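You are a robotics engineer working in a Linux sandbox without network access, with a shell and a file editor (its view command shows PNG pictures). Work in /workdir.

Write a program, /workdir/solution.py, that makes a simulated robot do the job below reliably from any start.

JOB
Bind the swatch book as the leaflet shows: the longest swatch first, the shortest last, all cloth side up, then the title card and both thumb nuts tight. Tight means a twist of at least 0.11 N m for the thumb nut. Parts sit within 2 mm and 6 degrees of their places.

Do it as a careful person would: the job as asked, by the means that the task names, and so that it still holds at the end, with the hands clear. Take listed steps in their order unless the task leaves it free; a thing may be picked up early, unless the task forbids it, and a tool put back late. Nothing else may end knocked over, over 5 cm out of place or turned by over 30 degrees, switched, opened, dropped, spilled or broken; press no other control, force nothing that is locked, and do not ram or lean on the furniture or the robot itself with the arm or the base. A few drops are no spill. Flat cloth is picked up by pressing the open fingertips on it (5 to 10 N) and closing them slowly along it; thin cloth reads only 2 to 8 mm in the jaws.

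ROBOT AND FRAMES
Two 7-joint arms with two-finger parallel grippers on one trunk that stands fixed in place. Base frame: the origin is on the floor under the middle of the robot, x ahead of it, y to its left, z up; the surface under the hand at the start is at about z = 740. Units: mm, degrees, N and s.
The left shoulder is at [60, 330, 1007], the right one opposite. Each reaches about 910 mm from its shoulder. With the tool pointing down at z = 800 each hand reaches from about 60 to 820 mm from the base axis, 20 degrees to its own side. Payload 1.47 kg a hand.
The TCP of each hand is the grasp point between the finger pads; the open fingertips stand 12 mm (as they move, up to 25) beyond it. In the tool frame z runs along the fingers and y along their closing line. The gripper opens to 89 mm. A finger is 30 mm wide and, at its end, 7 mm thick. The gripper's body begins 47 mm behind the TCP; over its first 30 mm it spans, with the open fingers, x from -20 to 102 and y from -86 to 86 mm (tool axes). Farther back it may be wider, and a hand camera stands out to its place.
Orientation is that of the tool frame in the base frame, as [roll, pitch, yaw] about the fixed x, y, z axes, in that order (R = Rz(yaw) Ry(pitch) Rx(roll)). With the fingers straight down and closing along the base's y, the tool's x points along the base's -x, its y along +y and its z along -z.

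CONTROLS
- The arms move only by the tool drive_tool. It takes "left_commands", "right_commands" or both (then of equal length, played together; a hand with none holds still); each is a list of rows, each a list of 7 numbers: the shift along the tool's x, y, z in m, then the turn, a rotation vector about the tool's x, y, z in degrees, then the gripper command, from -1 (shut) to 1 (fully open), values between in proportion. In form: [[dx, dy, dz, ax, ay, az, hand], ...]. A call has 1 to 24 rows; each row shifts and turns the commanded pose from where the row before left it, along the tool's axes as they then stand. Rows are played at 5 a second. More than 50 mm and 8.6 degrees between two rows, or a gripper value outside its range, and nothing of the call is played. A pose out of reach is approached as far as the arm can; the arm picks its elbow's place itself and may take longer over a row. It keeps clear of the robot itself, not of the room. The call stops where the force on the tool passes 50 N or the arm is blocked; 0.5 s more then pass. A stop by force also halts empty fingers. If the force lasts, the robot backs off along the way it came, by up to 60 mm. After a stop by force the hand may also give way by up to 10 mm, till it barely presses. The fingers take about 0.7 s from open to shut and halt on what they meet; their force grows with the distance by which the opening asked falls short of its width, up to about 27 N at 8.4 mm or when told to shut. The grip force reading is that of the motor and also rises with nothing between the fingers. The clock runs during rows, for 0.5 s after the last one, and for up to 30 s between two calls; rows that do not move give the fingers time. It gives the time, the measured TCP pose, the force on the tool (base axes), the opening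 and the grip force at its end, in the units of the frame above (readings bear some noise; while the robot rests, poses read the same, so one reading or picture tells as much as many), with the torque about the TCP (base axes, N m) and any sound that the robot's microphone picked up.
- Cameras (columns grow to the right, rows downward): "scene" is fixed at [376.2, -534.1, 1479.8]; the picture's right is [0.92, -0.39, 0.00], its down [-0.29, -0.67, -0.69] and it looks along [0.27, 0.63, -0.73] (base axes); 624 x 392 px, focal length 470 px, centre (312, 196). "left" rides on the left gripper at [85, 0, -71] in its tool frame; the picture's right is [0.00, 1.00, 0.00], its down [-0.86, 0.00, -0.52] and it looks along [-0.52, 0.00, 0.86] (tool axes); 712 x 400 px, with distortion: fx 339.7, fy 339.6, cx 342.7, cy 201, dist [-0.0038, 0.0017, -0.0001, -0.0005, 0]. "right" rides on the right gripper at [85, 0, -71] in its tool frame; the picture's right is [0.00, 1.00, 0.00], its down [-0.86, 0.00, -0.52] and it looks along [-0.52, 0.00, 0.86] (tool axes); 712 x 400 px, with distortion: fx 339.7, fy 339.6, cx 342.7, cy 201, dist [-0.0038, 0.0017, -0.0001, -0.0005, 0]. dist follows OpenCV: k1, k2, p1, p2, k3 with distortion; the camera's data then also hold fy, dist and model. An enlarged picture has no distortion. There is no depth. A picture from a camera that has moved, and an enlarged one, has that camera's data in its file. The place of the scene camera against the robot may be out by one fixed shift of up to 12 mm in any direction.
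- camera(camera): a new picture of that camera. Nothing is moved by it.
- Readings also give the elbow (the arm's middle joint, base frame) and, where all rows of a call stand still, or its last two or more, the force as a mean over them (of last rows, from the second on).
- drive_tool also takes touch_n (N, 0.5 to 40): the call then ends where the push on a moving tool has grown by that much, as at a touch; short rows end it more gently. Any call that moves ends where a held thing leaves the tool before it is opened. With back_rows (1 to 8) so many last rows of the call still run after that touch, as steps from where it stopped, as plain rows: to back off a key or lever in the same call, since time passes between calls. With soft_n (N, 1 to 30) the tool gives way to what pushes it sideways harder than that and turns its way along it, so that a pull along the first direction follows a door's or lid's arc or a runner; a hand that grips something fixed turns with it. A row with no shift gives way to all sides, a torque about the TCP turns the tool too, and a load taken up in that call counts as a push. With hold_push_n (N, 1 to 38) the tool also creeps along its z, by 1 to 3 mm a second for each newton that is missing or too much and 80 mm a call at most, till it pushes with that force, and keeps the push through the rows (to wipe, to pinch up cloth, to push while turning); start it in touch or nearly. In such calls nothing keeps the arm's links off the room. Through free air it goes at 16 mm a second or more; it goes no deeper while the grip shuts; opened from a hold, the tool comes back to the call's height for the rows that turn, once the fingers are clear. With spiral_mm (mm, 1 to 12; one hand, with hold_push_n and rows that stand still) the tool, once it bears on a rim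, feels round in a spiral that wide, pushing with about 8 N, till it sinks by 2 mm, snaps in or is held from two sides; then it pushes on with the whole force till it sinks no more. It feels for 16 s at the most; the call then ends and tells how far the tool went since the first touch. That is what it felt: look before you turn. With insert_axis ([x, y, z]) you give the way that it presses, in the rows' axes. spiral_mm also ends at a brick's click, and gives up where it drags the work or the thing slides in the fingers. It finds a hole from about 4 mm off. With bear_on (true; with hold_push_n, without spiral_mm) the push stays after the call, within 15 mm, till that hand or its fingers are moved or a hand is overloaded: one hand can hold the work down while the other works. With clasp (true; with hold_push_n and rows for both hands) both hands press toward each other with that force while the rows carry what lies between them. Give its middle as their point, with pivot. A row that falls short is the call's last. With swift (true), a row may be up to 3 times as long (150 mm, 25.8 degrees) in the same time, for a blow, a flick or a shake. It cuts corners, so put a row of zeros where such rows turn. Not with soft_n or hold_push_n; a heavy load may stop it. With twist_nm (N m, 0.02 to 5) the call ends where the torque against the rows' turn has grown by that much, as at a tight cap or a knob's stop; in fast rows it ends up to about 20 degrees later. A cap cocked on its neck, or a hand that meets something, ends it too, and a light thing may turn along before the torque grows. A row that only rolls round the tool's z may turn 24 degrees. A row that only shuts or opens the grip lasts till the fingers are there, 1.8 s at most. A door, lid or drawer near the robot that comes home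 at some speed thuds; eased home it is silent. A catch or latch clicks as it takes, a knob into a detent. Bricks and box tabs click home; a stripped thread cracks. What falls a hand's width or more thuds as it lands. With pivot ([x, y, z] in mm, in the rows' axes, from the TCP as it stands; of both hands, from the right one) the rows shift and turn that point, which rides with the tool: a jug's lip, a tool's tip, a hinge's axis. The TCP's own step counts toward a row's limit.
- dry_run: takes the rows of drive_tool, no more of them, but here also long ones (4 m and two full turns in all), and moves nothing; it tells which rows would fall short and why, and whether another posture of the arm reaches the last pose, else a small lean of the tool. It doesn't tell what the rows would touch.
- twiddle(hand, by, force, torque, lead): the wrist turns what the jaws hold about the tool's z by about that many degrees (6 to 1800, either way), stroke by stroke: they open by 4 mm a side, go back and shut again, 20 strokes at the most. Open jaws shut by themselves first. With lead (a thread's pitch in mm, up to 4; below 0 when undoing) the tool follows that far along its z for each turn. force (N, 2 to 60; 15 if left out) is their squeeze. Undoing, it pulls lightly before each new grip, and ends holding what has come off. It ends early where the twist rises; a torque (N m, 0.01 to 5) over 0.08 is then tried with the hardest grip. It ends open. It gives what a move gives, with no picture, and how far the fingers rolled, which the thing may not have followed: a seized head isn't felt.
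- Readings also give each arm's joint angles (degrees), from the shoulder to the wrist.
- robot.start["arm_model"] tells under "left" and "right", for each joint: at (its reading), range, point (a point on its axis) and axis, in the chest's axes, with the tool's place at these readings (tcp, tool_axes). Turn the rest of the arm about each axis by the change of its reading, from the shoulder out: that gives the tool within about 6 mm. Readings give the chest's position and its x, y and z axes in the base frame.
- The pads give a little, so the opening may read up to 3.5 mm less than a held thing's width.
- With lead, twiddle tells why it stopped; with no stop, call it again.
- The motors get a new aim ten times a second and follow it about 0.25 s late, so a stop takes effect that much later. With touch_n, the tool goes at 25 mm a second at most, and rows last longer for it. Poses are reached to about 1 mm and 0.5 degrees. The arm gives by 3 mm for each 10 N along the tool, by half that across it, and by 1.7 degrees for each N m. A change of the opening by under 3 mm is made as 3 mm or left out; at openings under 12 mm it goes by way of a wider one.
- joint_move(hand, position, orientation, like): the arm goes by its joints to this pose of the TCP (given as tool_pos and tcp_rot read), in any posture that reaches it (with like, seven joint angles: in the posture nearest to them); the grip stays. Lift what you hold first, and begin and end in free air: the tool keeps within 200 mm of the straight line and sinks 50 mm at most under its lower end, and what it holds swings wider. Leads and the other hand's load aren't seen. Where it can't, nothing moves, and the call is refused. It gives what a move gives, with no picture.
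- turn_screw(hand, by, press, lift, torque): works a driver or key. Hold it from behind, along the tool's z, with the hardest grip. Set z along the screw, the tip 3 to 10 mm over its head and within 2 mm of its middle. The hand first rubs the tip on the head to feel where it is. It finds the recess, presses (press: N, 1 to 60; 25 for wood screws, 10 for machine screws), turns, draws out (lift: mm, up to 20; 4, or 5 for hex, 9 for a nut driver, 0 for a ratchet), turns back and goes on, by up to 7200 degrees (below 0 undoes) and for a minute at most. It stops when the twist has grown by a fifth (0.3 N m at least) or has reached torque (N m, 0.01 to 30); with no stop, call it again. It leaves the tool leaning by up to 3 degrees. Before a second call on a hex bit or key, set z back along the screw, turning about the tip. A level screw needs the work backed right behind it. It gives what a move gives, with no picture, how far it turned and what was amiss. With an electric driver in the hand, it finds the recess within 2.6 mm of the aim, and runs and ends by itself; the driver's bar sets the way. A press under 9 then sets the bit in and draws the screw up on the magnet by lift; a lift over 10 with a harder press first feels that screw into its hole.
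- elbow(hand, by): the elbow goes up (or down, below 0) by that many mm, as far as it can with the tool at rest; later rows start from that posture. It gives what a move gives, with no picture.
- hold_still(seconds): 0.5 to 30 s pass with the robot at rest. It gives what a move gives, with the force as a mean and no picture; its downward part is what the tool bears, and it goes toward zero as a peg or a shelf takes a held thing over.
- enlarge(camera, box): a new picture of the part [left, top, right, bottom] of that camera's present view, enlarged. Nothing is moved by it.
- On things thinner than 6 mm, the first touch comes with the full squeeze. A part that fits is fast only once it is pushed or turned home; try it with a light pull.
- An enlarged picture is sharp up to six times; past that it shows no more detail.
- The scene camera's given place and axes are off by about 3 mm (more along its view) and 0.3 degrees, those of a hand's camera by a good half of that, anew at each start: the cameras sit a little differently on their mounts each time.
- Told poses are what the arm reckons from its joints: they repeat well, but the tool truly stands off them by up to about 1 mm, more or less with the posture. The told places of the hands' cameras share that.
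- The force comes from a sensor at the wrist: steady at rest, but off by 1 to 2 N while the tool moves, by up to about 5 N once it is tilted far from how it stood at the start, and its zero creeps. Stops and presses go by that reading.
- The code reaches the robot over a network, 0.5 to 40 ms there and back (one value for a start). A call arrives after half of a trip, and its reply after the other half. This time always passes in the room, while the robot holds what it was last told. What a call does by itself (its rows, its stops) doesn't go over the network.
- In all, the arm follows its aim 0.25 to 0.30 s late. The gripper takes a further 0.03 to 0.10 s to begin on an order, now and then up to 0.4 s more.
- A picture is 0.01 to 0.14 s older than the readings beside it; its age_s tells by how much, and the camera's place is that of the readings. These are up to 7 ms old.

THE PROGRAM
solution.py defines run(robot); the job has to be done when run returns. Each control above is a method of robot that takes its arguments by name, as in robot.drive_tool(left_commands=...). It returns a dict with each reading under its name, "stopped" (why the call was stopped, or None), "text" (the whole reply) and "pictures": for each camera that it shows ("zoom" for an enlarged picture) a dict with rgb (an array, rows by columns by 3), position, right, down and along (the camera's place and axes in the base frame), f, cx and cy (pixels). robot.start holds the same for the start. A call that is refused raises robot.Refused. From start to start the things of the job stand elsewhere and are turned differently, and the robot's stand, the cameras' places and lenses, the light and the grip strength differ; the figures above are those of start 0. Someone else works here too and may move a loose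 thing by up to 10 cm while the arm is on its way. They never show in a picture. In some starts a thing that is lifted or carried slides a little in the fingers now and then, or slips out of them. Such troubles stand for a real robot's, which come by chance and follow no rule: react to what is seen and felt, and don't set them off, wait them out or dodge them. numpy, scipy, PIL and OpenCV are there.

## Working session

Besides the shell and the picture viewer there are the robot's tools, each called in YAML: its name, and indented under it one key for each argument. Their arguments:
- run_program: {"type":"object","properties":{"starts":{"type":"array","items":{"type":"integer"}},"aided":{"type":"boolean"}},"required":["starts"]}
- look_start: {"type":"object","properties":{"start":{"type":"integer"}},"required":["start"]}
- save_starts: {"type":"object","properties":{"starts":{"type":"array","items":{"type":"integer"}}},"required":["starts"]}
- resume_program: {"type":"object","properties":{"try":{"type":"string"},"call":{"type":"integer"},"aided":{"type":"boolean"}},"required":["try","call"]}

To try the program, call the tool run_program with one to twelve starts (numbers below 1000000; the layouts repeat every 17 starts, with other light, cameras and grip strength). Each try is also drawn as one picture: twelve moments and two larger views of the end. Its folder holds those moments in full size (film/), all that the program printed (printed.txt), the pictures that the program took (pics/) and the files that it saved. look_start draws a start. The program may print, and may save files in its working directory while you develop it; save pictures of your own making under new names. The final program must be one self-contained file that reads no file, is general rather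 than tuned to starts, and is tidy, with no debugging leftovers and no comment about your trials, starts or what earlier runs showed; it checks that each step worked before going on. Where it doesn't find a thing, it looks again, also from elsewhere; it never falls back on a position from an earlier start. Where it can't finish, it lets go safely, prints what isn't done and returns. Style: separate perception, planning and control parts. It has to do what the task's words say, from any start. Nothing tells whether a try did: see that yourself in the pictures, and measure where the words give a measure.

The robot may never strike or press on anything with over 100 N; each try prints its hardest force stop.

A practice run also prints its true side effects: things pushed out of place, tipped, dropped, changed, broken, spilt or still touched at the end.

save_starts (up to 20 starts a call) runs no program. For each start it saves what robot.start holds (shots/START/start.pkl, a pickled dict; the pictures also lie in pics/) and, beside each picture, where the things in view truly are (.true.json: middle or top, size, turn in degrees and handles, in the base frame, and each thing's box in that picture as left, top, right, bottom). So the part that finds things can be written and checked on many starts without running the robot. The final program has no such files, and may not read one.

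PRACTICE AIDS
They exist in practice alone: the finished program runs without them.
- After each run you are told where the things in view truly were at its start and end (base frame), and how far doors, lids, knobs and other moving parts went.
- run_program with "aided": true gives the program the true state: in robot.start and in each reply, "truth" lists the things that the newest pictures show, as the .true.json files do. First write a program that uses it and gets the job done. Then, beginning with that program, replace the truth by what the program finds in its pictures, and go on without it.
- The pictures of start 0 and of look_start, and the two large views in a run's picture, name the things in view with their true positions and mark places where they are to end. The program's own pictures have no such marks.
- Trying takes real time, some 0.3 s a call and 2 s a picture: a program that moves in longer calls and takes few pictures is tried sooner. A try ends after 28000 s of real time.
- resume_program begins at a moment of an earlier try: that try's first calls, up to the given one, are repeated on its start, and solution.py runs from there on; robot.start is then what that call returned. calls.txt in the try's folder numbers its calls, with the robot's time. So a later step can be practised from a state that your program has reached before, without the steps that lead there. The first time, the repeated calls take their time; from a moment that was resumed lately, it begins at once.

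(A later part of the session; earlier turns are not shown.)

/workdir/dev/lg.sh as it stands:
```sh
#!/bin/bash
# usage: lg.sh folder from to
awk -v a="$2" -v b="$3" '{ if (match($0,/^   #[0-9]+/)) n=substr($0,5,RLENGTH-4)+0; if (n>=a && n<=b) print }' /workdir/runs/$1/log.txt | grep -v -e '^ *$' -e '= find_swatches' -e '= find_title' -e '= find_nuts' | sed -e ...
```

View /workdir/runs/015_start0/film.png

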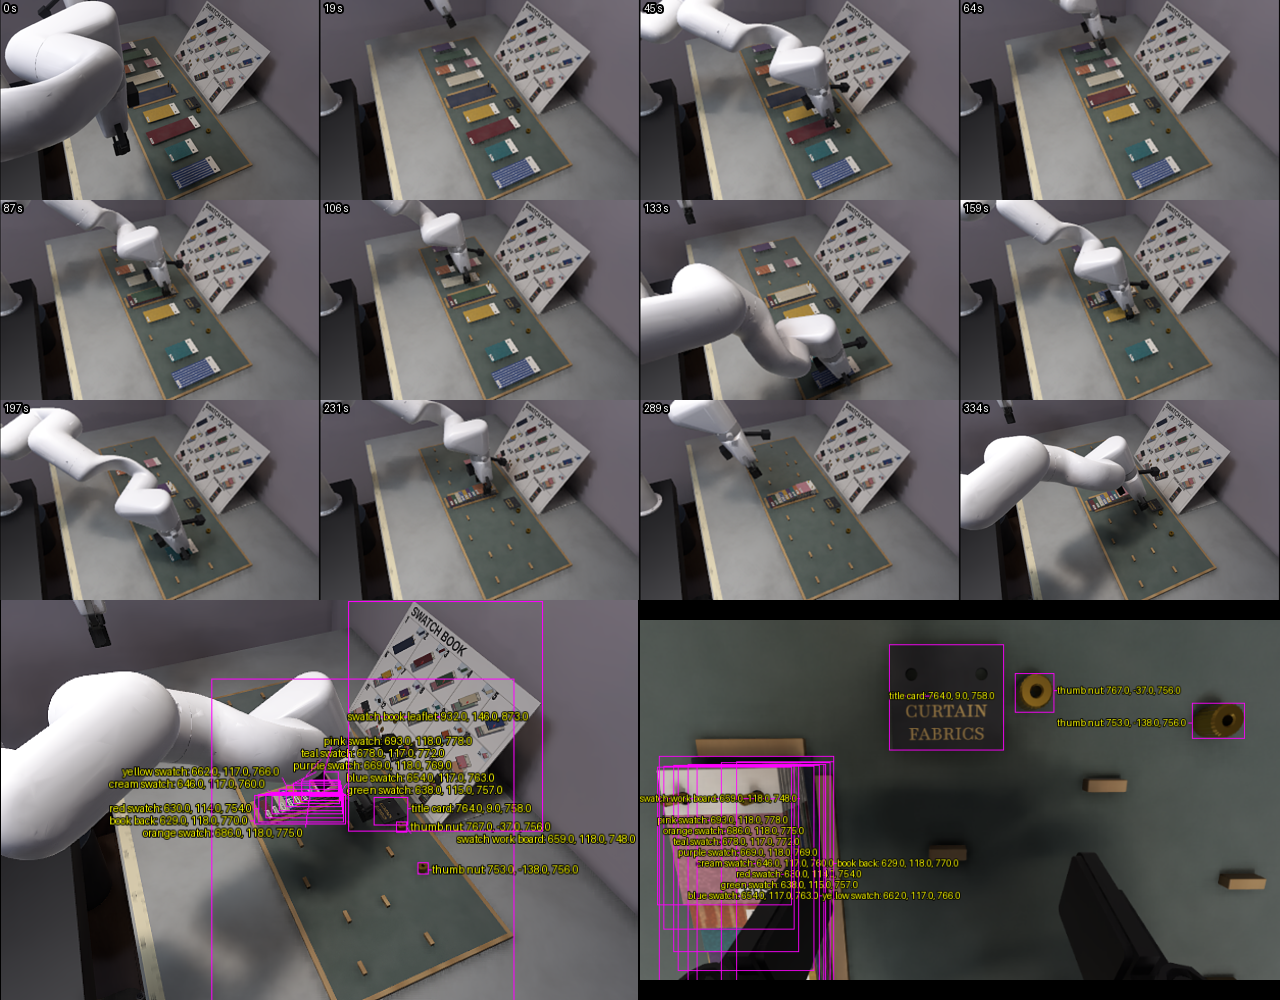

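```bash
cd /workdir && dev/lg.sh 015_start0 0 125 200
```

```text
   #1 right 7 t2.0 [412.4, -208.5, 1042.5] [-179.9, 0.2, 41.3] F [-0.1, -0.2, 0.1] w 88.8  
   #2 right 10 t4.5 [332.0, -502.0, 999.7] [-180.0, 0.0, 0.5] F [0.0, 0.5, 0.1] w 88.8  
   #3 left 8 t6.7 [425.8, 181.6, 1072.6] [179.9, 0.1, -25.7] F [0.1, 0.0, 0.1] w 88.8  
   #4 left 11 t9.4 [331.3, 501.2, 1000.1] [-179.9, -0.2, -0.4] F [0.0, -0.3, 0.3] w 88.8  
> survey 
   #5 left 13 t12.6 [597.9, 189.6, 953.9] [-179.9, -19.8, 0.0] F [0.0, 0.6, 0.4] w 88.8  
   #6 camera {'camera': 'left'}
  = locate <716.50 134.19 790.50|0.0 0.0 0.0> 5 [5, 5, 0.20, 0.10, 0.10, 3] 0.75 -> <715.09 135.28 790.35|0.0 -0.1 0.1> (0.0s)
    support 1.00
  = find_book 740.00 -> <715.09 135.28 790.35|0.0 -0.1 0.1> (0.3s)
   #7 left 7 t14.9 [684.9, 135.6, 840.1] [179.8, -10.0, 0.1] F [0.1, 0.1, 0.2] w 88.8  
   #8 enlarge {'camera': 'left', 'box': [246, 116, 441, 225]}
  = locate <715.09 135.28 790.35|0.0 0.0 0.1> 9 [3, 3, 3, 0.01, 0.01, 2] 0.50 -> <714.06 134.83 790.24|0.0 0.0 0.2> (0.1s)
    support 1.00
   #9 left 5 t16.6 [641.2, 134.6, 955.3] [-179.8, -20.4, 0.0] F [0.2, 0.4, 0.3] w 88.8  
   #10 camera {'camera': 'left'}
   #11 left 10 t19.4 [640.7, 424.5, 953.6] [179.9, -19.8, 0.0] F [0.3, 0.5, 0.4] w 88.8  
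   #12 camera {'camera': 'left'}
   #13 left 7 t21.7 [771.0, 255.0, 954.6] [179.9, -19.8, 0.0] F [0.3, 0.7, 0.4] w 88.8  
   #14 camera {'camera': 'left'}
   #15 left 11 t24.7 [698.6, -84.7, 939.0] [-179.7, -39.9, -0.2] F [0.4, 1.3, 0.7] w 88.8  
   #16 camera {'camera': 'left'}
   #17 left 5 t26.4 [604.7, -155.5, 946.6] [-179.8, -30.3, -0.1] F [0.5, 0.9, 0.7] w 88.8  
   #18 camera {'camera': 'left'}
  = find_leaflet [., ., ., ., .] <714.06 134.83 790.24|0.0 0.0 0.2> 739.74 -> <836.24 147.15 739.74|0.0 -63.0 -0.8> (0.0s)
> search . every card .
   #19 left 7 t32.4 [591.5, 25.8, 906.7] [179.9, -19.8, -0.1] F [0.4, 0.6, 0.5] w 88.8  
   #20 camera {'camera': 'left'}
   #21 left 4 t34.4 [632.3, -67.3, 908.8] [179.8, -20.2, 0.2] F [0.3, 0.5, 0.2] w 88.8  
   #22 camera {'camera': 'left'}
   #23 left 10 t37.7 [621.7, 245.1, 907.5] [179.9, -19.9, 0.2] F [0.5, 0.6, 0.5] w 88.8  
   #24 camera {'camera': 'left'}
   #25 left 15 t42.1 [576.0, -225.6, 898.8] [-179.9, -29.9, -22.8] F [0.2, 1.0, 0.6] w 88.8  
   #26 camera {'camera': 'left'}
SCENE table 739.74 <714.06 134.83 790.24|0.0 0.0 0.2> <836.24 147.15 739.74|0.0 -63.0 -0.8>
SCENE Card(134 <679.41 24.83 759.74|0.0 0.0 -0.9>)
SCENE Card(197 <719.49 -65.20 759.74|0.0 0.0 1.6>)
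SCENE Card(166 <709.23 244.75 759.74|0.0 0.0 0.6>)
SCENE Card(70 <734.09 334.86 759.74|0.0 0.0 0.5>)
SCENE Card(102 <659.70 -155.42 759.74|0.0 0.0 1.6>)
SCENE Card(86 <604.12 334.62 759.74|0.0 0.0 -1.2>)
SCENE Card(52 <774.62 25.87 759.74|0.0 0.0 -0.1>)
SCENE Card(117 <668.93 514.68 759.74|0.0 0.0 0.7>)
SCENE Card(181 <719.10 424.91 759.74|0.0 0.0 -0.9>)
SCENE Card(150 <689.61 -245.52 759.74|0.0 0.0 1.5>)
SCENE Nut(<750.75 -122.08 755.24|0.0 0.0 0.0>)
SCENE Nut(<765.71 -21.38 755.24|0.0 0.0 0.0>)
> recover 
> bind Card(197 <719.49 -65.20 759.74|0.0 0.0 1.6>)
> search . the 197 mm swatch .
  = choose_grip [[0, <699.06 134.79 790.24|0.0 0.0 0.2>]] left -> Grip(left tool<667.74 -66.65 774.77|180.0 -12.0 1.6> d9.0 o72 c1.3 goal<699.06 134.79 790.24|0.0 0.0 0.2>) (0.0s)
   #27 left 8 t45.2 [667.8, -66.0, 830.0] [-180.0, -12.2, 1.8] F [0.2, 0.3, 0.2] w 88.8  
   #28 camera {'camera': 'left'}
> confirm Card(197 <719.49 -65.20 759.74|0.0 0.0 1.6>) .
  = locate <719.49 -65.20 759.74|0.0 0.0 1.6> 9 [4, 4, 5, 6, 6, 4] 0.65 -> <719.24 -65.07 759.92|0.1 -0.9 1.6> (0.1s)
    support 1.00
  = choose_grip [[0, <699.06 134.79 790.24|0.0 0.0 0.2>]] left -> Grip(left tool<667.49 -66.48 774.95|180.0 -12.0 1.6> d9.0 o72 c1.2 goal<699.06 134.79 790.24|0.0 0.0 0.2>) (0.0s)
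> pick_up Card(197 <719.24 -65.07 759.92|-0.0 0.0 1.6>) Grip(left tool<667.49 -66.48 774.95|180.0 -12.0 1.6> d9.0 o72 c1.2 goal<699.06 134.79 790.24|0.0 0.0 0.2>)
   #29 left 3 t47.0 [667.8, -67.2, 786.4] [-179.8, -11.8, 1.2] F [0.3, 0.3, 0.1] w 72.0  
   #30 left {'touch_n': 6.0} t48.8 [667.9, -65.9, 776.0] [-180.0, -12.2, 1.7] F [0.3, 0.2, 0.5] w 72.0  
   #31 left 2 t50.4 [668.0, -65.6, 776.1] [179.6, -12.1, 1.8] F [0.3, 0.5, 0.5] w 58.0  
> thread Card(197 <719.24 -65.07 759.92|-0.0 0.0 1.6>)
   #32 left 10 t53.0 [633.7, 134.4, 818.5] [-179.9, -11.7, 0.4] F [0.2, 0.1, 0.2] w 58.0  
   #33 enlarge {'camera': 'left', 'box': [104, 0, 584, 269]}
  = locate <685.39 134.81 802.05|0.1 0.3 0.4> 8 [3, 1, 5, 3, 5, 1] 0.50 -> <684.39 135.08 802.11|2.4 0.6 0.8> (0.1s)
    support 0.98
  = locate <714.06 134.83 790.24|0.0 0.0 0.2> 5 [3, 3, 0.01, 0.01, 0.01, 2] 0.50 -> <713.94 134.78 790.23|0.0 -0.0 0.1> (0.1s)
    support 1.00
   #34 left 2 t54.2 [663.7, 134.9, 817.8] [177.6, -12.6, 0.1] F [0.2, 0.3, 0.3] w 58.0  
   #35 left 2 t55.2 [662.8, 135.3, 813.7] [177.6, -12.6, 0.1] F [0.2, 0.1, 0.3] w 58.0  
   #36 left {'touch_n': 12.0} t58.8 [662.9, 135.6, 780.7] [177.9, -12.2, 0.1] F [0.4, 0.3, 0.3] w 58.0  
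   #37 enlarge {'camera': 'left', 'box': [181, 71, 499, 249]}
  = locate <713.73 135.00 764.76|0.2 0.1 -0.0> 5 [3, 3, 3, 2, 4, 2] 0.50 -> <713.63 134.80 764.79|0.0 0.8 -0.0> (0.2s)
    support 0.90
  = thread  -> True (0.5s)
> let_go 
   #38 left 2 t60.1 [663.0, 135.5, 780.8] [177.9, -12.2, 0.1] F [0.4, 0.2, 0.4] w 72.0  
   #39 left 2 t61.2 [662.8, 135.7, 820.6] [177.8, -12.2, 0.1] F [0.2, 0.4, 0.4] w 72.0  
   #40 enlarge {'camera': 'left', 'box': [225, 74, 450, 200]}
  = locate <713.94 134.78 755.23|0.0 0.0 0.1> 5 [3, 3, 3, 2, 4, 2] 0.50 -> <714.04 135.03 755.49|0.3 1.2 -0.0> (0.1s)
    support 0.91
> recover 
> bind Card(181 <719.10 424.91 759.74|0.0 0.0 -0.9>)
> search . the 181 mm swatch .
  = choose_grip [[0, <698.94 134.75 790.23|0.0 0.0 0.1>]] left -> Grip(left tool<683.33 425.47 774.77|180.0 -12.0 -0.9> d9.0 o72 c0.3 goal<698.94 134.75 790.23|0.0 0.0 0.1>) (0.0s)
   #41 left 12 t64.4 [683.2, 425.0, 830.0] [-179.9, -12.0, -0.9] F [0.3, 0.2, 0.4] w 88.8  
   #42 camera {'camera': 'left'}
> confirm Card(181 <719.10 424.91 759.74|0.0 0.0 -0.9>) .
  = locate <719.10 424.91 759.74|0.0 0.0 -0.9> 9 [4, 4, 5, 6, 6, 4] 0.65 -> <718.95 425.09 759.89|0.8 -1.1 -1.1> (0.1s)
    support 1.00
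  = choose_grip [[0, <698.94 134.75 790.23|0.0 0.0 0.1>]] left -> Grip(left tool<683.19 425.79 774.92|180.0 -12.0 -1.1> d9.0 o72 c0.3 goal<698.94 134.75 790.23|0.0 0.0 0.1>) (0.0s)
> pick_up Card(181 <718.95 425.09 759.89|-0.0 0.0 -1.1>) Grip(left tool<683.19 425.79 774.92|180.0 -12.0 -1.1> d9.0 o72 c0.3 goal<698.94 134.75 790.23|0.0 0.0 0.1>)
   #43 left 3 t65.9 [681.9, 425.9, 786.8] [-179.9, -12.0, -0.9] F [0.1, 0.4, 0.4] w 72.0  
   #44 left 2 t66.9 [684.5, 425.5, 787.1] [179.9, -11.9, -1.2] F [-0.1, 0.4, 0.4] w 72.0  
   #45 left 2 t67.8 [682.9, 426.4, 786.9] [179.9, -11.9, -1.1] F [0.3, 0.1, 0.2] w 72.0  
   #46 left {'touch_n': 6.0} t69.6 [683.3, 425.5, 774.7] [179.9, -11.9, -1.2] F [0.1, 0.3, 0.6] w 72.0  
   #47 left 2 t71.3 [683.4, 425.5, 775.0] [179.9, -11.9, -1.2] F [0.3, 0.2, 0.6] w 58.0  
> thread Card(181 <718.95 425.09 759.89|-0.0 0.0 -1.1>)
   #48 left 13 t74.5 [650.9, 135.9, 816.6] [-179.8, -12.3, 0.3] F [0.5, 0.3, 0.1] w 58.0  
   #49 enlarge {'camera': 'left', 'box': [131, 62, 567, 307]}
  = locate <686.75 136.17 801.67|0.2 -0.3 0.3> 8 [3, 1, 5, 3, 5, 1] 0.50 -> <685.94 136.38 801.26|0.9 -0.7 0.6> (0.1s)
    support 0.95
  = locate <713.94 134.78 790.23|0.0 0.0 0.1> 5 [3, 3, 0.01, 0.01, 0.01, 2] 0.50 -> <714.72 135.04 790.01|-0.0 0.0 0.1> (0.1s)
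    support 1.00
   #50 left 2 t75.6 [679.1, 133.8, 817.5] [179.8, -12.1, -0.2] F [0.2, 0.4, 0.3] w 58.0  
   #51 left 2 t76.6 [680.0, 135.2, 812.2] [179.9, -11.6, -0.3] F [0.1, 0.3, 0.3] w 58.0  
   #52 left {'touch_n': 12.0} t78.4 [680.1, 135.1, 806.5] [-179.8, -12.2, -0.3] F [-0.9, 0.4, 0.5] w 58.0 STOP row 7 (left hand): the force on the tool changed by as much as was asked
   #53 enlarge {'camera': 'left', 'box': [199, 127, 485, 288]}
  = locate <715.12 135.21 791.10|0.2 -0.2 0.0> 5 [3, 3, 3, 2, 4, 2] 0.50 -> <715.26 135.08 791.25|0.7 -0.8 -0.1> (0.1s)
    support 0.97
  = thread  -> False (0.4s)
> thread Card(181 <718.95 425.09 759.89|-0.0 0.0 -1.1>)
   #54 left 4 t80.0 [651.5, 134.9, 818.2] [179.9, -11.7, -0.3] F [0.3, 0.3, 0.4] w 58.0  
   #55 enlarge {'camera': 'left', 'box': [125, 61, 557, 304]}
  = locate <686.38 134.89 802.49|-0.1 0.3 -0.0> 8 [3, 1, 5, 3, 5, 1] 0.50 -> <687.00 134.40 804.27|-0.3 -1.1 0.2> (0.1s)
    support 0.84
  = locate <714.72 135.04 790.01|0.0 0.0 0.1> 5 [3, 3, 0.01, 0.01, 0.01, 2] 0.50 -> <714.50 134.39 790.14|-0.0 0.0 0.1> (0.1s)
    support 1.00
   #56 left 2 t81.2 [679.3, 135.3, 816.0] [-179.8, -12.1, -0.3] F [0.1, 0.4, 0.1] w 58.0  
   #57 left 2 t82.1 [678.2, 134.6, 811.0] [-179.8, -12.1, -0.3] F [0.3, 0.4, 0.4] w 58.0  
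   #58 left 2 t83.1 [679.6, 134.9, 810.6] [179.7, -11.9, -0.7] F [0.2, 0.3, 0.4] w 58.0  
   #59 left 2 t84.0 [678.4, 134.9, 811.6] [-179.8, -12.1, -0.3] F [0.4, 0.3, 0.4] w 58.0  
   #60 left {'touch_n': 12.0} t87.4 [678.6, 135.0, 780.9] [179.7, -11.9, -0.2] F [0.2, 0.3, 0.3] w 58.0  
   #61 enlarge {'camera': 'left', 'box': [197, 126, 490, 290]}
  = locate <714.15 134.49 767.09|-0.3 0.1 0.3> 5 [3, 3, 3, 2, 4, 2] 0.50 -> <713.91 134.90 765.91|-0.2 1.8 0.1> (0.1s)
    support 0.89
  = thread  -> True (0.5s)
> let_go 
   #62 left 2 t88.7 [678.7, 134.9, 780.8] [179.7, -11.9, -0.5] F [0.3, 0.3, 0.5] w 72.0  
   #63 left 2 t89.7 [678.3, 135.0, 821.5] [179.7, -12.0, -0.5] F [0.3, 0.3, 0.5] w 72.0  
   #64 enlarge {'camera': 'left', 'box': [235, 110, 449, 230]}
  = locate <714.50 134.39 758.14|0.0 0.0 0.1> 5 [3, 3, 3, 2, 4, 2] 0.50 -> <714.27 134.99 759.04|0.2 1.1 0.3> (0.1s)
    support 0.61
> recover 
> bind Card(166 <709.23 244.75 759.74|0.0 0.0 0.6>)
> search . the 166 mm swatch .
  = choose_grip [[0, <699.50 134.37 790.14|0.0 0.0 0.1>]] left -> Grip(left tool<675.92 244.40 773.57|180.0 -6.0 0.6> d9.0 o72 c0.4 goal<699.50 134.37 790.14|0.0 0.0 0.1>) (0.0s)
   #65 left 7 t91.8 [676.0, 244.6, 827.7] [-179.9, -5.8, 0.3] F [0.3, 0.1, 0.5] w 88.8  
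   #66 camera {'camera': 'left'}
> confirm Card(166 <709.23 244.75 759.74|0.0 0.0 0.6>) .
  = locate <709.23 244.75 759.74|0.0 0.0 0.6> 9 [4, 4, 5, 6, 6, 4] 0.65 -> <709.07 244.77 759.67|0.2 0.2 0.6> (0.1s)
    support 1.00
  = choose_grip [[0, <699.50 134.37 790.14|0.0 0.0 0.1>]] left -> Grip(left tool<675.75 244.45 773.50|180.0 -6.0 0.6> d9.0 o72 c0.4 goal<699.50 134.37 790.14|0.0 0.0 0.1>) (0.0s)
> pick_up Card(166 <709.07 244.77 759.67|-0.0 -0.0 0.6>) Grip(left tool<675.75 244.45 773.50|180.0 -6.0 0.6> d9.0 o72 c0.4 goal<699.50 134.37 790.14|0.0 0.0 0.1>)
   #67 left 3 t94.0 [676.1, 244.3, 784.9] [-180.0, -6.1, 0.8] F [0.3, 0.2, 0.4] w 72.0  
   #68 left {'touch_n': 6.0} t95.7 [676.1, 244.2, 774.1] [-180.0, -6.1, 0.8] F [0.0, 0.1, 0.4] w 72.0  
   #69 left 2 t97.1 [675.5, 243.3, 774.2] [180.0, -6.1, 0.4] F [0.0, 0.2, 0.5] w 58.0  
> thread Card(166 <709.07 244.77 759.67|-0.0 -0.0 0.6>)
   #70 left 9 t98.6 [645.5, 194.8, 795.4] [180.0, -6.0, 0.3] F [0.1, 0.1, 0.4] w 0.0 STOP row 4 (left hand): the held thing left the tool
Trying again: the left hand was stopped: STOP row 4 (left hand): the held thing left the tool
> recover 
   #71 left 2 t99.5 [645.4, 195.8, 825.6] [180.0, -6.0, 0.4] F [0.2, 0.1, 0.3] w 0.0  
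> bind Card(166 <678.82 194.97 780.87|0.0 0.0 0.3>)
> search . the 166 mm swatch .
   #72 left 6 t101.4 [615.6, 194.9, 954.5] [179.8, -20.0, 0.0] F [0.5, 0.6, 0.4] w 88.8  
   #73 camera {'camera': 'left'}
  = choose_grip [[0, <699.50 134.37 790.14|0.0 0.0 0.1>]] left -> Grip(left tool<652.34 240.67 773.57|180.0 -6.0 -0.4> d9.0 o72 c0.4 goal<699.50 134.37 790.14|0.0 0.0 0.1>) (0.0s)
   #74 left 6 t104.0 [652.9, 240.5, 828.0] [-179.8, -6.0, -0.6] F [0.1, 0.0, 0.3] w 88.8  
   #75 camera {'camera': 'left'}
> confirm Card(166 <685.65 240.46 759.74|0.0 0.0 -0.4>) .
  = locate <685.65 240.46 759.74|0.0 0.0 -0.4> 9 [4, 4, 5, 6, 6, 4] 0.65 -> <686.00 241.23 752.70|0.2 3.7 -0.4> (0.1s)
    support 1.00
  = choose_grip [[0, <699.50 134.37 790.14|0.0 0.0 0.1>]] left -> Grip(left tool<635.32 241.53 772.13|-179.8 -8.3 -0.5> d7.9 o72 c2.1 goal<699.50 134.37 790.14|0.0 0.0 0.1>) (0.1s)
> pick_up Card(166 <686.00 241.23 752.70|0.2 3.7 -0.4>) Grip(left tool<635.32 241.53 772.13|-179.8 -8.3 -0.5> d7.9 o72 c2.1 goal<699.50 134.37 790.14|0.0 0.0 0.1>)
   #76 left 3 t105.8 [634.6, 240.8, 783.1] [-179.7, -8.2, 0.0] F [0.2, 0.2, 0.4] w 71.6  
   #77 left 2 t106.8 [636.1, 241.8, 783.1] [-179.7, -8.2, -0.6] F [0.2, 0.1, 0.3] w 71.6  
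   #78 left {'touch_n': 6.0} t108.9 [635.6, 241.9, 768.6] [-179.9, -8.2, -0.6] F [-1.0, 0.4, 4.1] w 72.0  
   #79 left 2 t110.7 [636.5, 242.1, 772.2] [-180.0, -8.2, -0.6] F [-2.2, 0.4, 9.2] w 58.0  
> thread Card(166 <686.00 241.23 752.70|0.2 3.7 -0.4>)
   #80 left 6 t112.5 [633.6, 133.7, 813.3] [-179.8, -12.2, 0.0] F [0.4, 0.5, 0.3] w 58.0  
   #81 left 2 t113.4 [634.8, 134.6, 818.4] [179.7, -11.9, 0.1] F [0.3, 0.3, 0.3] w 58.0  
   #82 enlarge {'camera': 'left', 'box': [105, 0, 582, 267]}
  = locate <686.62 134.55 802.15|-0.3 0.1 0.0> 8 [3, 1, 5, 3, 5, 1] 0.50 -> <685.63 134.89 802.07|0.2 0.9 0.3> (0.1s)
    support 0.92
  = locate <714.50 134.39 790.14|0.0 0.0 0.1> 5 [3, 3, 0.01, 0.01, 0.01, 2] 0.50 -> <714.51 134.89 790.12|0.0 0.0 0.1> (0.1s)
    support 1.00
   #83 left 2 t114.6 [663.7, 134.8, 818.5] [-179.8, -12.2, -0.1] F [0.3, 0.4, 0.4] w 58.0  
   #84 left 2 t115.5 [663.5, 134.7, 813.2] [179.8, -11.9, 0.0] F [0.5, 0.0, 0.5] w 58.0  
   #85 left {'touch_n': 12.0} t118.7 [663.7, 135.3, 783.3] [-179.8, -12.1, -0.6] F [0.4, 0.3, 0.6] w 58.0  
   #86 enlarge {'camera': 'left', 'box': [185, 70, 499, 247]}
  = locate <714.58 135.20 767.15|0.2 -0.1 -0.3> 5 [3, 3, 3, 2, 4, 2] 0.50 -> <714.59 135.12 767.36|1.0 0.7 -0.2> (0.1s)
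    support 0.72
  = thread  -> True (0.4s)
> let_go 
   #87 left 2 t120.0 [663.8, 135.3, 783.4] [-179.8, -12.1, -0.6] F [0.4, 0.3, 0.5] w 72.0  
   #88 left 2 t121.1 [663.9, 135.3, 823.8] [-179.8, -12.1, -0.6] F [0.3, 0.2, 0.4] w 72.0  
   #89 enlarge {'camera': 'left', 'box': [229, 75, 456, 202]}
  = locate <714.51 134.89 761.12|0.0 0.0 0.1> 5 [3, 3, 3, 2, 4, 2] 0.50 -> <714.71 134.82 761.58|-0.6 1.1 -0.2> (0.1s)
    support 0.84
> recover 
> bind Card(150 <689.61 -245.52 759.74|0.0 0.0 1.5>)
> search . the 150 mm swatch .
  = choose_grip [[0, <699.51 134.86 790.12|0.0 0.0 0.1>]] left -> Grip(right tool<635.28 -246.91 775.71|180.0 -18.0 1.5> d9.0 o72 c5.5 goal<699.51 134.86 790.12|0.0 0.0 0.1>) (0.0s)
   #90 left 16 t125.8 [329.5, 499.1, 999.0] [179.9, -0.1, 0.0] F [0.1, -0.1, 0.3] w 88.8  
   #91 right 14 t129.2 [635.5, -246.7, 830.6] [179.9, -17.8, 1.3] F [0.5, -0.2, 0.1] w 88.8  
   #92 camera {'camera': 'right'}
> confirm Card(150 <689.61 -245.52 759.74|0.0 0.0 1.5>) .
  = locate <689.61 -245.52 759.74|0.0 0.0 1.5> 9 [4, 4, 5, 6, 6, 4] 0.65 -> <689.00 -246.13 759.86|-0.7 0.3 1.5> (0.1s)
    support 1.00
  = choose_grip [[0, <699.51 134.86 790.12|0.0 0.0 0.1>]] right -> Grip(right tool<634.68 -247.51 775.84|-180.0 -18.0 1.5> d9.0 o72 c4.5 goal<699.51 134.86 790.12|0.0 0.0 0.1>) (0.0s)
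> pick_up Card(150 <689.00 -246.13 759.86|0.0 -0.0 1.5>) Grip(right tool<634.68 -247.51 775.84|-180.0 -18.0 1.5> d9.0 o72 c4.5 goal<699.51 134.86 790.12|0.0 0.0 0.1>)
   #93 right 3 t130.8 [634.5, -248.4, 786.9] [180.0, -18.1, 1.7] F [0.3, -0.2, -0.2] w 72.0  
   #94 right {'touch_n': 6.0} t132.6 [634.7, -246.6, 776.2] [180.0, -18.0, 1.3] F [0.3, 0.1, 0.1] w 72.0  
   #95 right 2 t134.2 [634.6, -246.5, 776.3] [180.0, -18.0, 1.3] F [0.1, 0.1, 0.2] w 58.0  
> thread Card(150 <689.00 -246.13 759.86|0.0 -0.0 1.5>)
   #96 right 14 t137.6 [631.8, 135.5, 819.3] [-179.8, -18.4, 0.1] F [0.2, -0.3, 0.5] w 58.0  
   #97 enlarge {'camera': 'right', 'box': [116, 6, 568, 259]}
  = locate <686.26 135.71 803.24|0.2 -0.4 0.2> 8 [3, 1, 5, 3, 5, 1] 0.50 -> <686.18 135.93 802.89|1.4 -0.1 0.5> (0.1s)
    support 1.00
  = locate <714.51 134.89 790.12|0.0 0.0 0.1> 5 [3, 3, 0.01, 0.01, 0.01, 2] 0.50 -> <714.91 133.69 790.03|0.0 -0.0 -0.1> (0.1s)
    support 0.97
   #98 right 2 t138.8 [660.3, 133.4, 818.4] [179.9, -17.8, -0.3] F [0.3, -0.2, -0.4] w 58.0  
   #99 right 2 t139.7 [660.7, 133.8, 813.6] [-180.0, -17.8, -0.3] F [0.1, -0.8, 0.3] w 58.0  
   #100 right {'touch_n': 12.0} t142.7 [660.9, 133.6, 788.3] [179.9, -17.8, -0.3] F [0.0, -0.5, -0.5] w 58.0  
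   #101 enlarge {'camera': 'right', 'box': [185, 70, 491, 242]}
  = locate <715.11 133.48 771.32|-0.1 0.2 -0.0> 5 [3, 3, 3, 2, 4, 2] 0.50 -> <715.12 133.57 771.48|0.6 0.9 0.0> (0.1s)
    support 0.91
  = thread  -> True (0.4s)
> let_go 
   #102 right 2 t144.0 [660.9, 133.7, 788.4] [179.7, -18.3, -0.2] F [0.2, -0.2, -0.2] w 72.0  
   #103 right 2 t145.1 [661.3, 133.1, 827.8] [-180.0, -18.2, -0.4] F [0.2, -0.4, -0.3] w 72.0  
   #104 enlarge {'camera': 'right', 'box': [229, 88, 446, 210]}
  = locate <714.91 133.69 764.03|0.0 0.0 -0.1> 5 [3, 3, 3, 2, 4, 2] 0.50 -> <714.94 132.57 764.00|0.0 1.2 -0.2> (0.1s)
    support 0.87
> recover 
> bind Card(134 <679.43 24.67 759.74|0.0 0.0 -0.9>)
> search . the 134 mm swatch .
  = choose_grip [[0, <699.91 133.71 790.03|0.0 0.0 -0.1>]] right -> Grip(left tool<643.66 25.20 774.77|180.0 -12.0 -0.9> d9.0 o72 c1.2 goal<699.91 133.71 790.03|0.0 0.0 -0.1>) (0.0s)
   #105 right 22 t150.4 [329.1, -499.3, 1001.3] [-179.9, 0.2, -0.2] F [0.8, -0.2, 0.0] w 88.8  
   #106 left 17 t155.2 [644.4, 27.0, 828.7] [-179.8, -11.6, -0.6] F [0.6, 0.2, 0.6] w 88.8  
   #107 camera {'camera': 'left'}
> confirm Card(134 <679.43 24.67 759.74|0.0 0.0 -0.9>) .
  = locate <679.43 24.67 759.74|0.0 0.0 -0.9> 9 [4, 4, 5, 6, 6, 4] 0.65 -> <679.63 25.06 759.82|-0.5 0.1 -0.9> (0.1s)
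    support 1.00
  = choose_grip [[0, <699.91 133.71 790.03|0.0 0.0 -0.1>]] left -> Grip(left tool<643.86 25.63 774.86|-180.0 -12.0 -0.9> d9.0 o72 c0.2 goal<699.91 133.71 790.03|0.0 0.0 -0.1>) (0.0s)
> pick_up Card(134 <679.63 25.06 759.82|0.0 -0.0 -0.9>) Grip(left tool<643.86 25.63 774.86|-180.0 -12.0 -0.9> d9.0 o72 c0.2 goal<699.91 133.71 790.03|0.0 0.0 -0.1>)
   #108 left 3 t156.9 [643.7, 25.2, 787.2] [180.0, -12.0, -1.1] F [0.4, 0.1, 0.3] w 72.0  
   #109 left {'touch_n': 6.0} t158.7 [643.8, 25.1, 775.3] [180.0, -12.1, -1.1] F [0.4, 0.4, 0.6] w 72.0  
   #110 left 2 t159.8 [643.7, 25.1, 775.4] [-180.0, -12.1, -0.8] F [0.5, 0.2, 0.6] w 58.0  
> thread Card(134 <679.63 25.06 759.82|0.0 -0.0 -0.9>)
   #111 left 7 t162.6 [651.1, 134.3, 817.3] [179.9, -12.3, -0.1] F [0.5, 0.2, 0.4] w 58.0  
   #112 enlarge {'camera': 'left', 'box': [127, 60, 562, 304]}
  = locate <686.95 134.20 801.91|-0.1 -0.3 -0.1> 8 [3, 1, 5, 3, 5, 1] 0.50 -> <686.76 134.13 802.15|-1.1 0.8 0.2> (0.1s)
    support 0.93
  = locate <714.91 133.69 790.03|0.0 0.0 -0.1> 5 [3, 3, 0.01, 0.01, 0.01, 2] 0.50 -> <714.63 134.79 790.14|-0.0 -0.0 0.1> (0.1s)
    support 1.00
   #113 left 2 t163.7 [679.2, 134.3, 815.5] [-178.9, -12.8, -0.4] F [0.4, 0.3, 0.3] w 58.0  
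   #114 left 2 t164.7 [678.2, 134.5, 812.1] [-179.2, -13.3, -0.4] F [0.5, 0.2, 0.5] w 58.0  
   #115 left 2 t165.6 [678.3, 134.4, 812.1] [-179.0, -12.9, -0.4] F [0.6, 0.3, 0.5] w 58.0  
   #116 left 2 t166.6 [679.8, 134.8, 812.2] [-178.5, -13.1, -0.5] F [0.5, 0.3, 0.4] w 58.0  
   #117 left 2 t167.5 [678.1, 134.5, 812.3] [-179.1, -13.3, -0.4] F [0.5, 0.3, 0.4] w 58.0  
   #118 left 2 t168.5 [679.1, 135.5, 811.1] [-179.0, -12.9, -0.4] F [0.4, 0.2, 0.5] w 58.0  
   #119 left {'touch_n': 12.0} t171.0 [678.6, 134.7, 790.7] [-179.0, -12.9, -0.4] F [0.5, 0.3, 0.5] w 58.0  
   #120 enlarge {'camera': 'left', 'box': [199, 126, 489, 288]}
  = locate <714.42 134.77 775.92|-0.1 0.2 0.1> 5 [3, 3, 3, 2, 4, 2] 0.50 -> <714.26 134.82 775.42|0.9 0.7 -0.2> (0.1s)
    support 0.87
  = thread  -> True (0.4s)
> let_go 
   #121 left 2 t172.3 [678.6, 134.7, 790.8] [-179.0, -12.9, -0.4] F [0.4, 0.3, 0.7] w 72.0  
   #122 left 2 t173.3 [677.8, 134.0, 831.6] [-179.0, -12.9, -0.4] F [0.5, 0.2, 0.7] w 72.0  
   #123 enlarge {'camera': 'left', 'box': [239, 111, 448, 229]}
  = locate <714.63 134.79 767.14|0.0 0.0 0.1> 5 [3, 3, 3, 2, 4, 2] 0.50 -> <714.83 134.72 767.85|0.1 0.7 -0.2> (0.1s)
    support 0.59
> recover 
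> bind Card(117 <668.77 515.27 759.74|0.0 0.0 1.0>)
> search . the 117 mm swatch .
  = choose_grip [[0, <699.63 134.76 790.14|0.0 0.0 0.1>]] left -> Grip(left tool<635.46 514.71 773.57|180.0 -6.0 1.0> d9.0 o72 c0.4 goal<699.63 134.76 790.14|0.0 0.0 0.1>) (0.0s)
   #124 left 13 t176.6 [634.6, 515.1, 827.9] [-179.9, -6.1, 1.2] F [0.4, -0.2, 0.4] w 88.8  
   #125 camera {'camera': 'left'}
> confirm Card(117 <668.77 515.27 759.74|0.0 0.0 1.0>) .
  = locate <668.77 515.27 759.74|0.0 0.0 1.0> 9 [4, 4, 5, 6, 6, 4] 0.65 -> <668.70 514.75 759.84|0.3 -0.2 0.5> (0.1s)
    support 1.00
  = choose_grip [[0, <699.63 134.76 790.14|0.0 0.0 0.1>]] left -> Grip(left tool<635.38 514.44 773.68|180.0 -6.0 0.5> d9.0 o72 c0.4 goal<699.63 134.76 790.14|0.0 0.0 0.1>) (0.0s)
> pick_up Card(117 <668.70 514.75 759.84|-0.0 0.0 0.5>) Grip(left tool<635.38 514.44 773.68|180.0 -6.0 0.5> d9.0 o72 c0.4 goal<699.63 134.76 790.14|0.0 0.0 0.1>)
```

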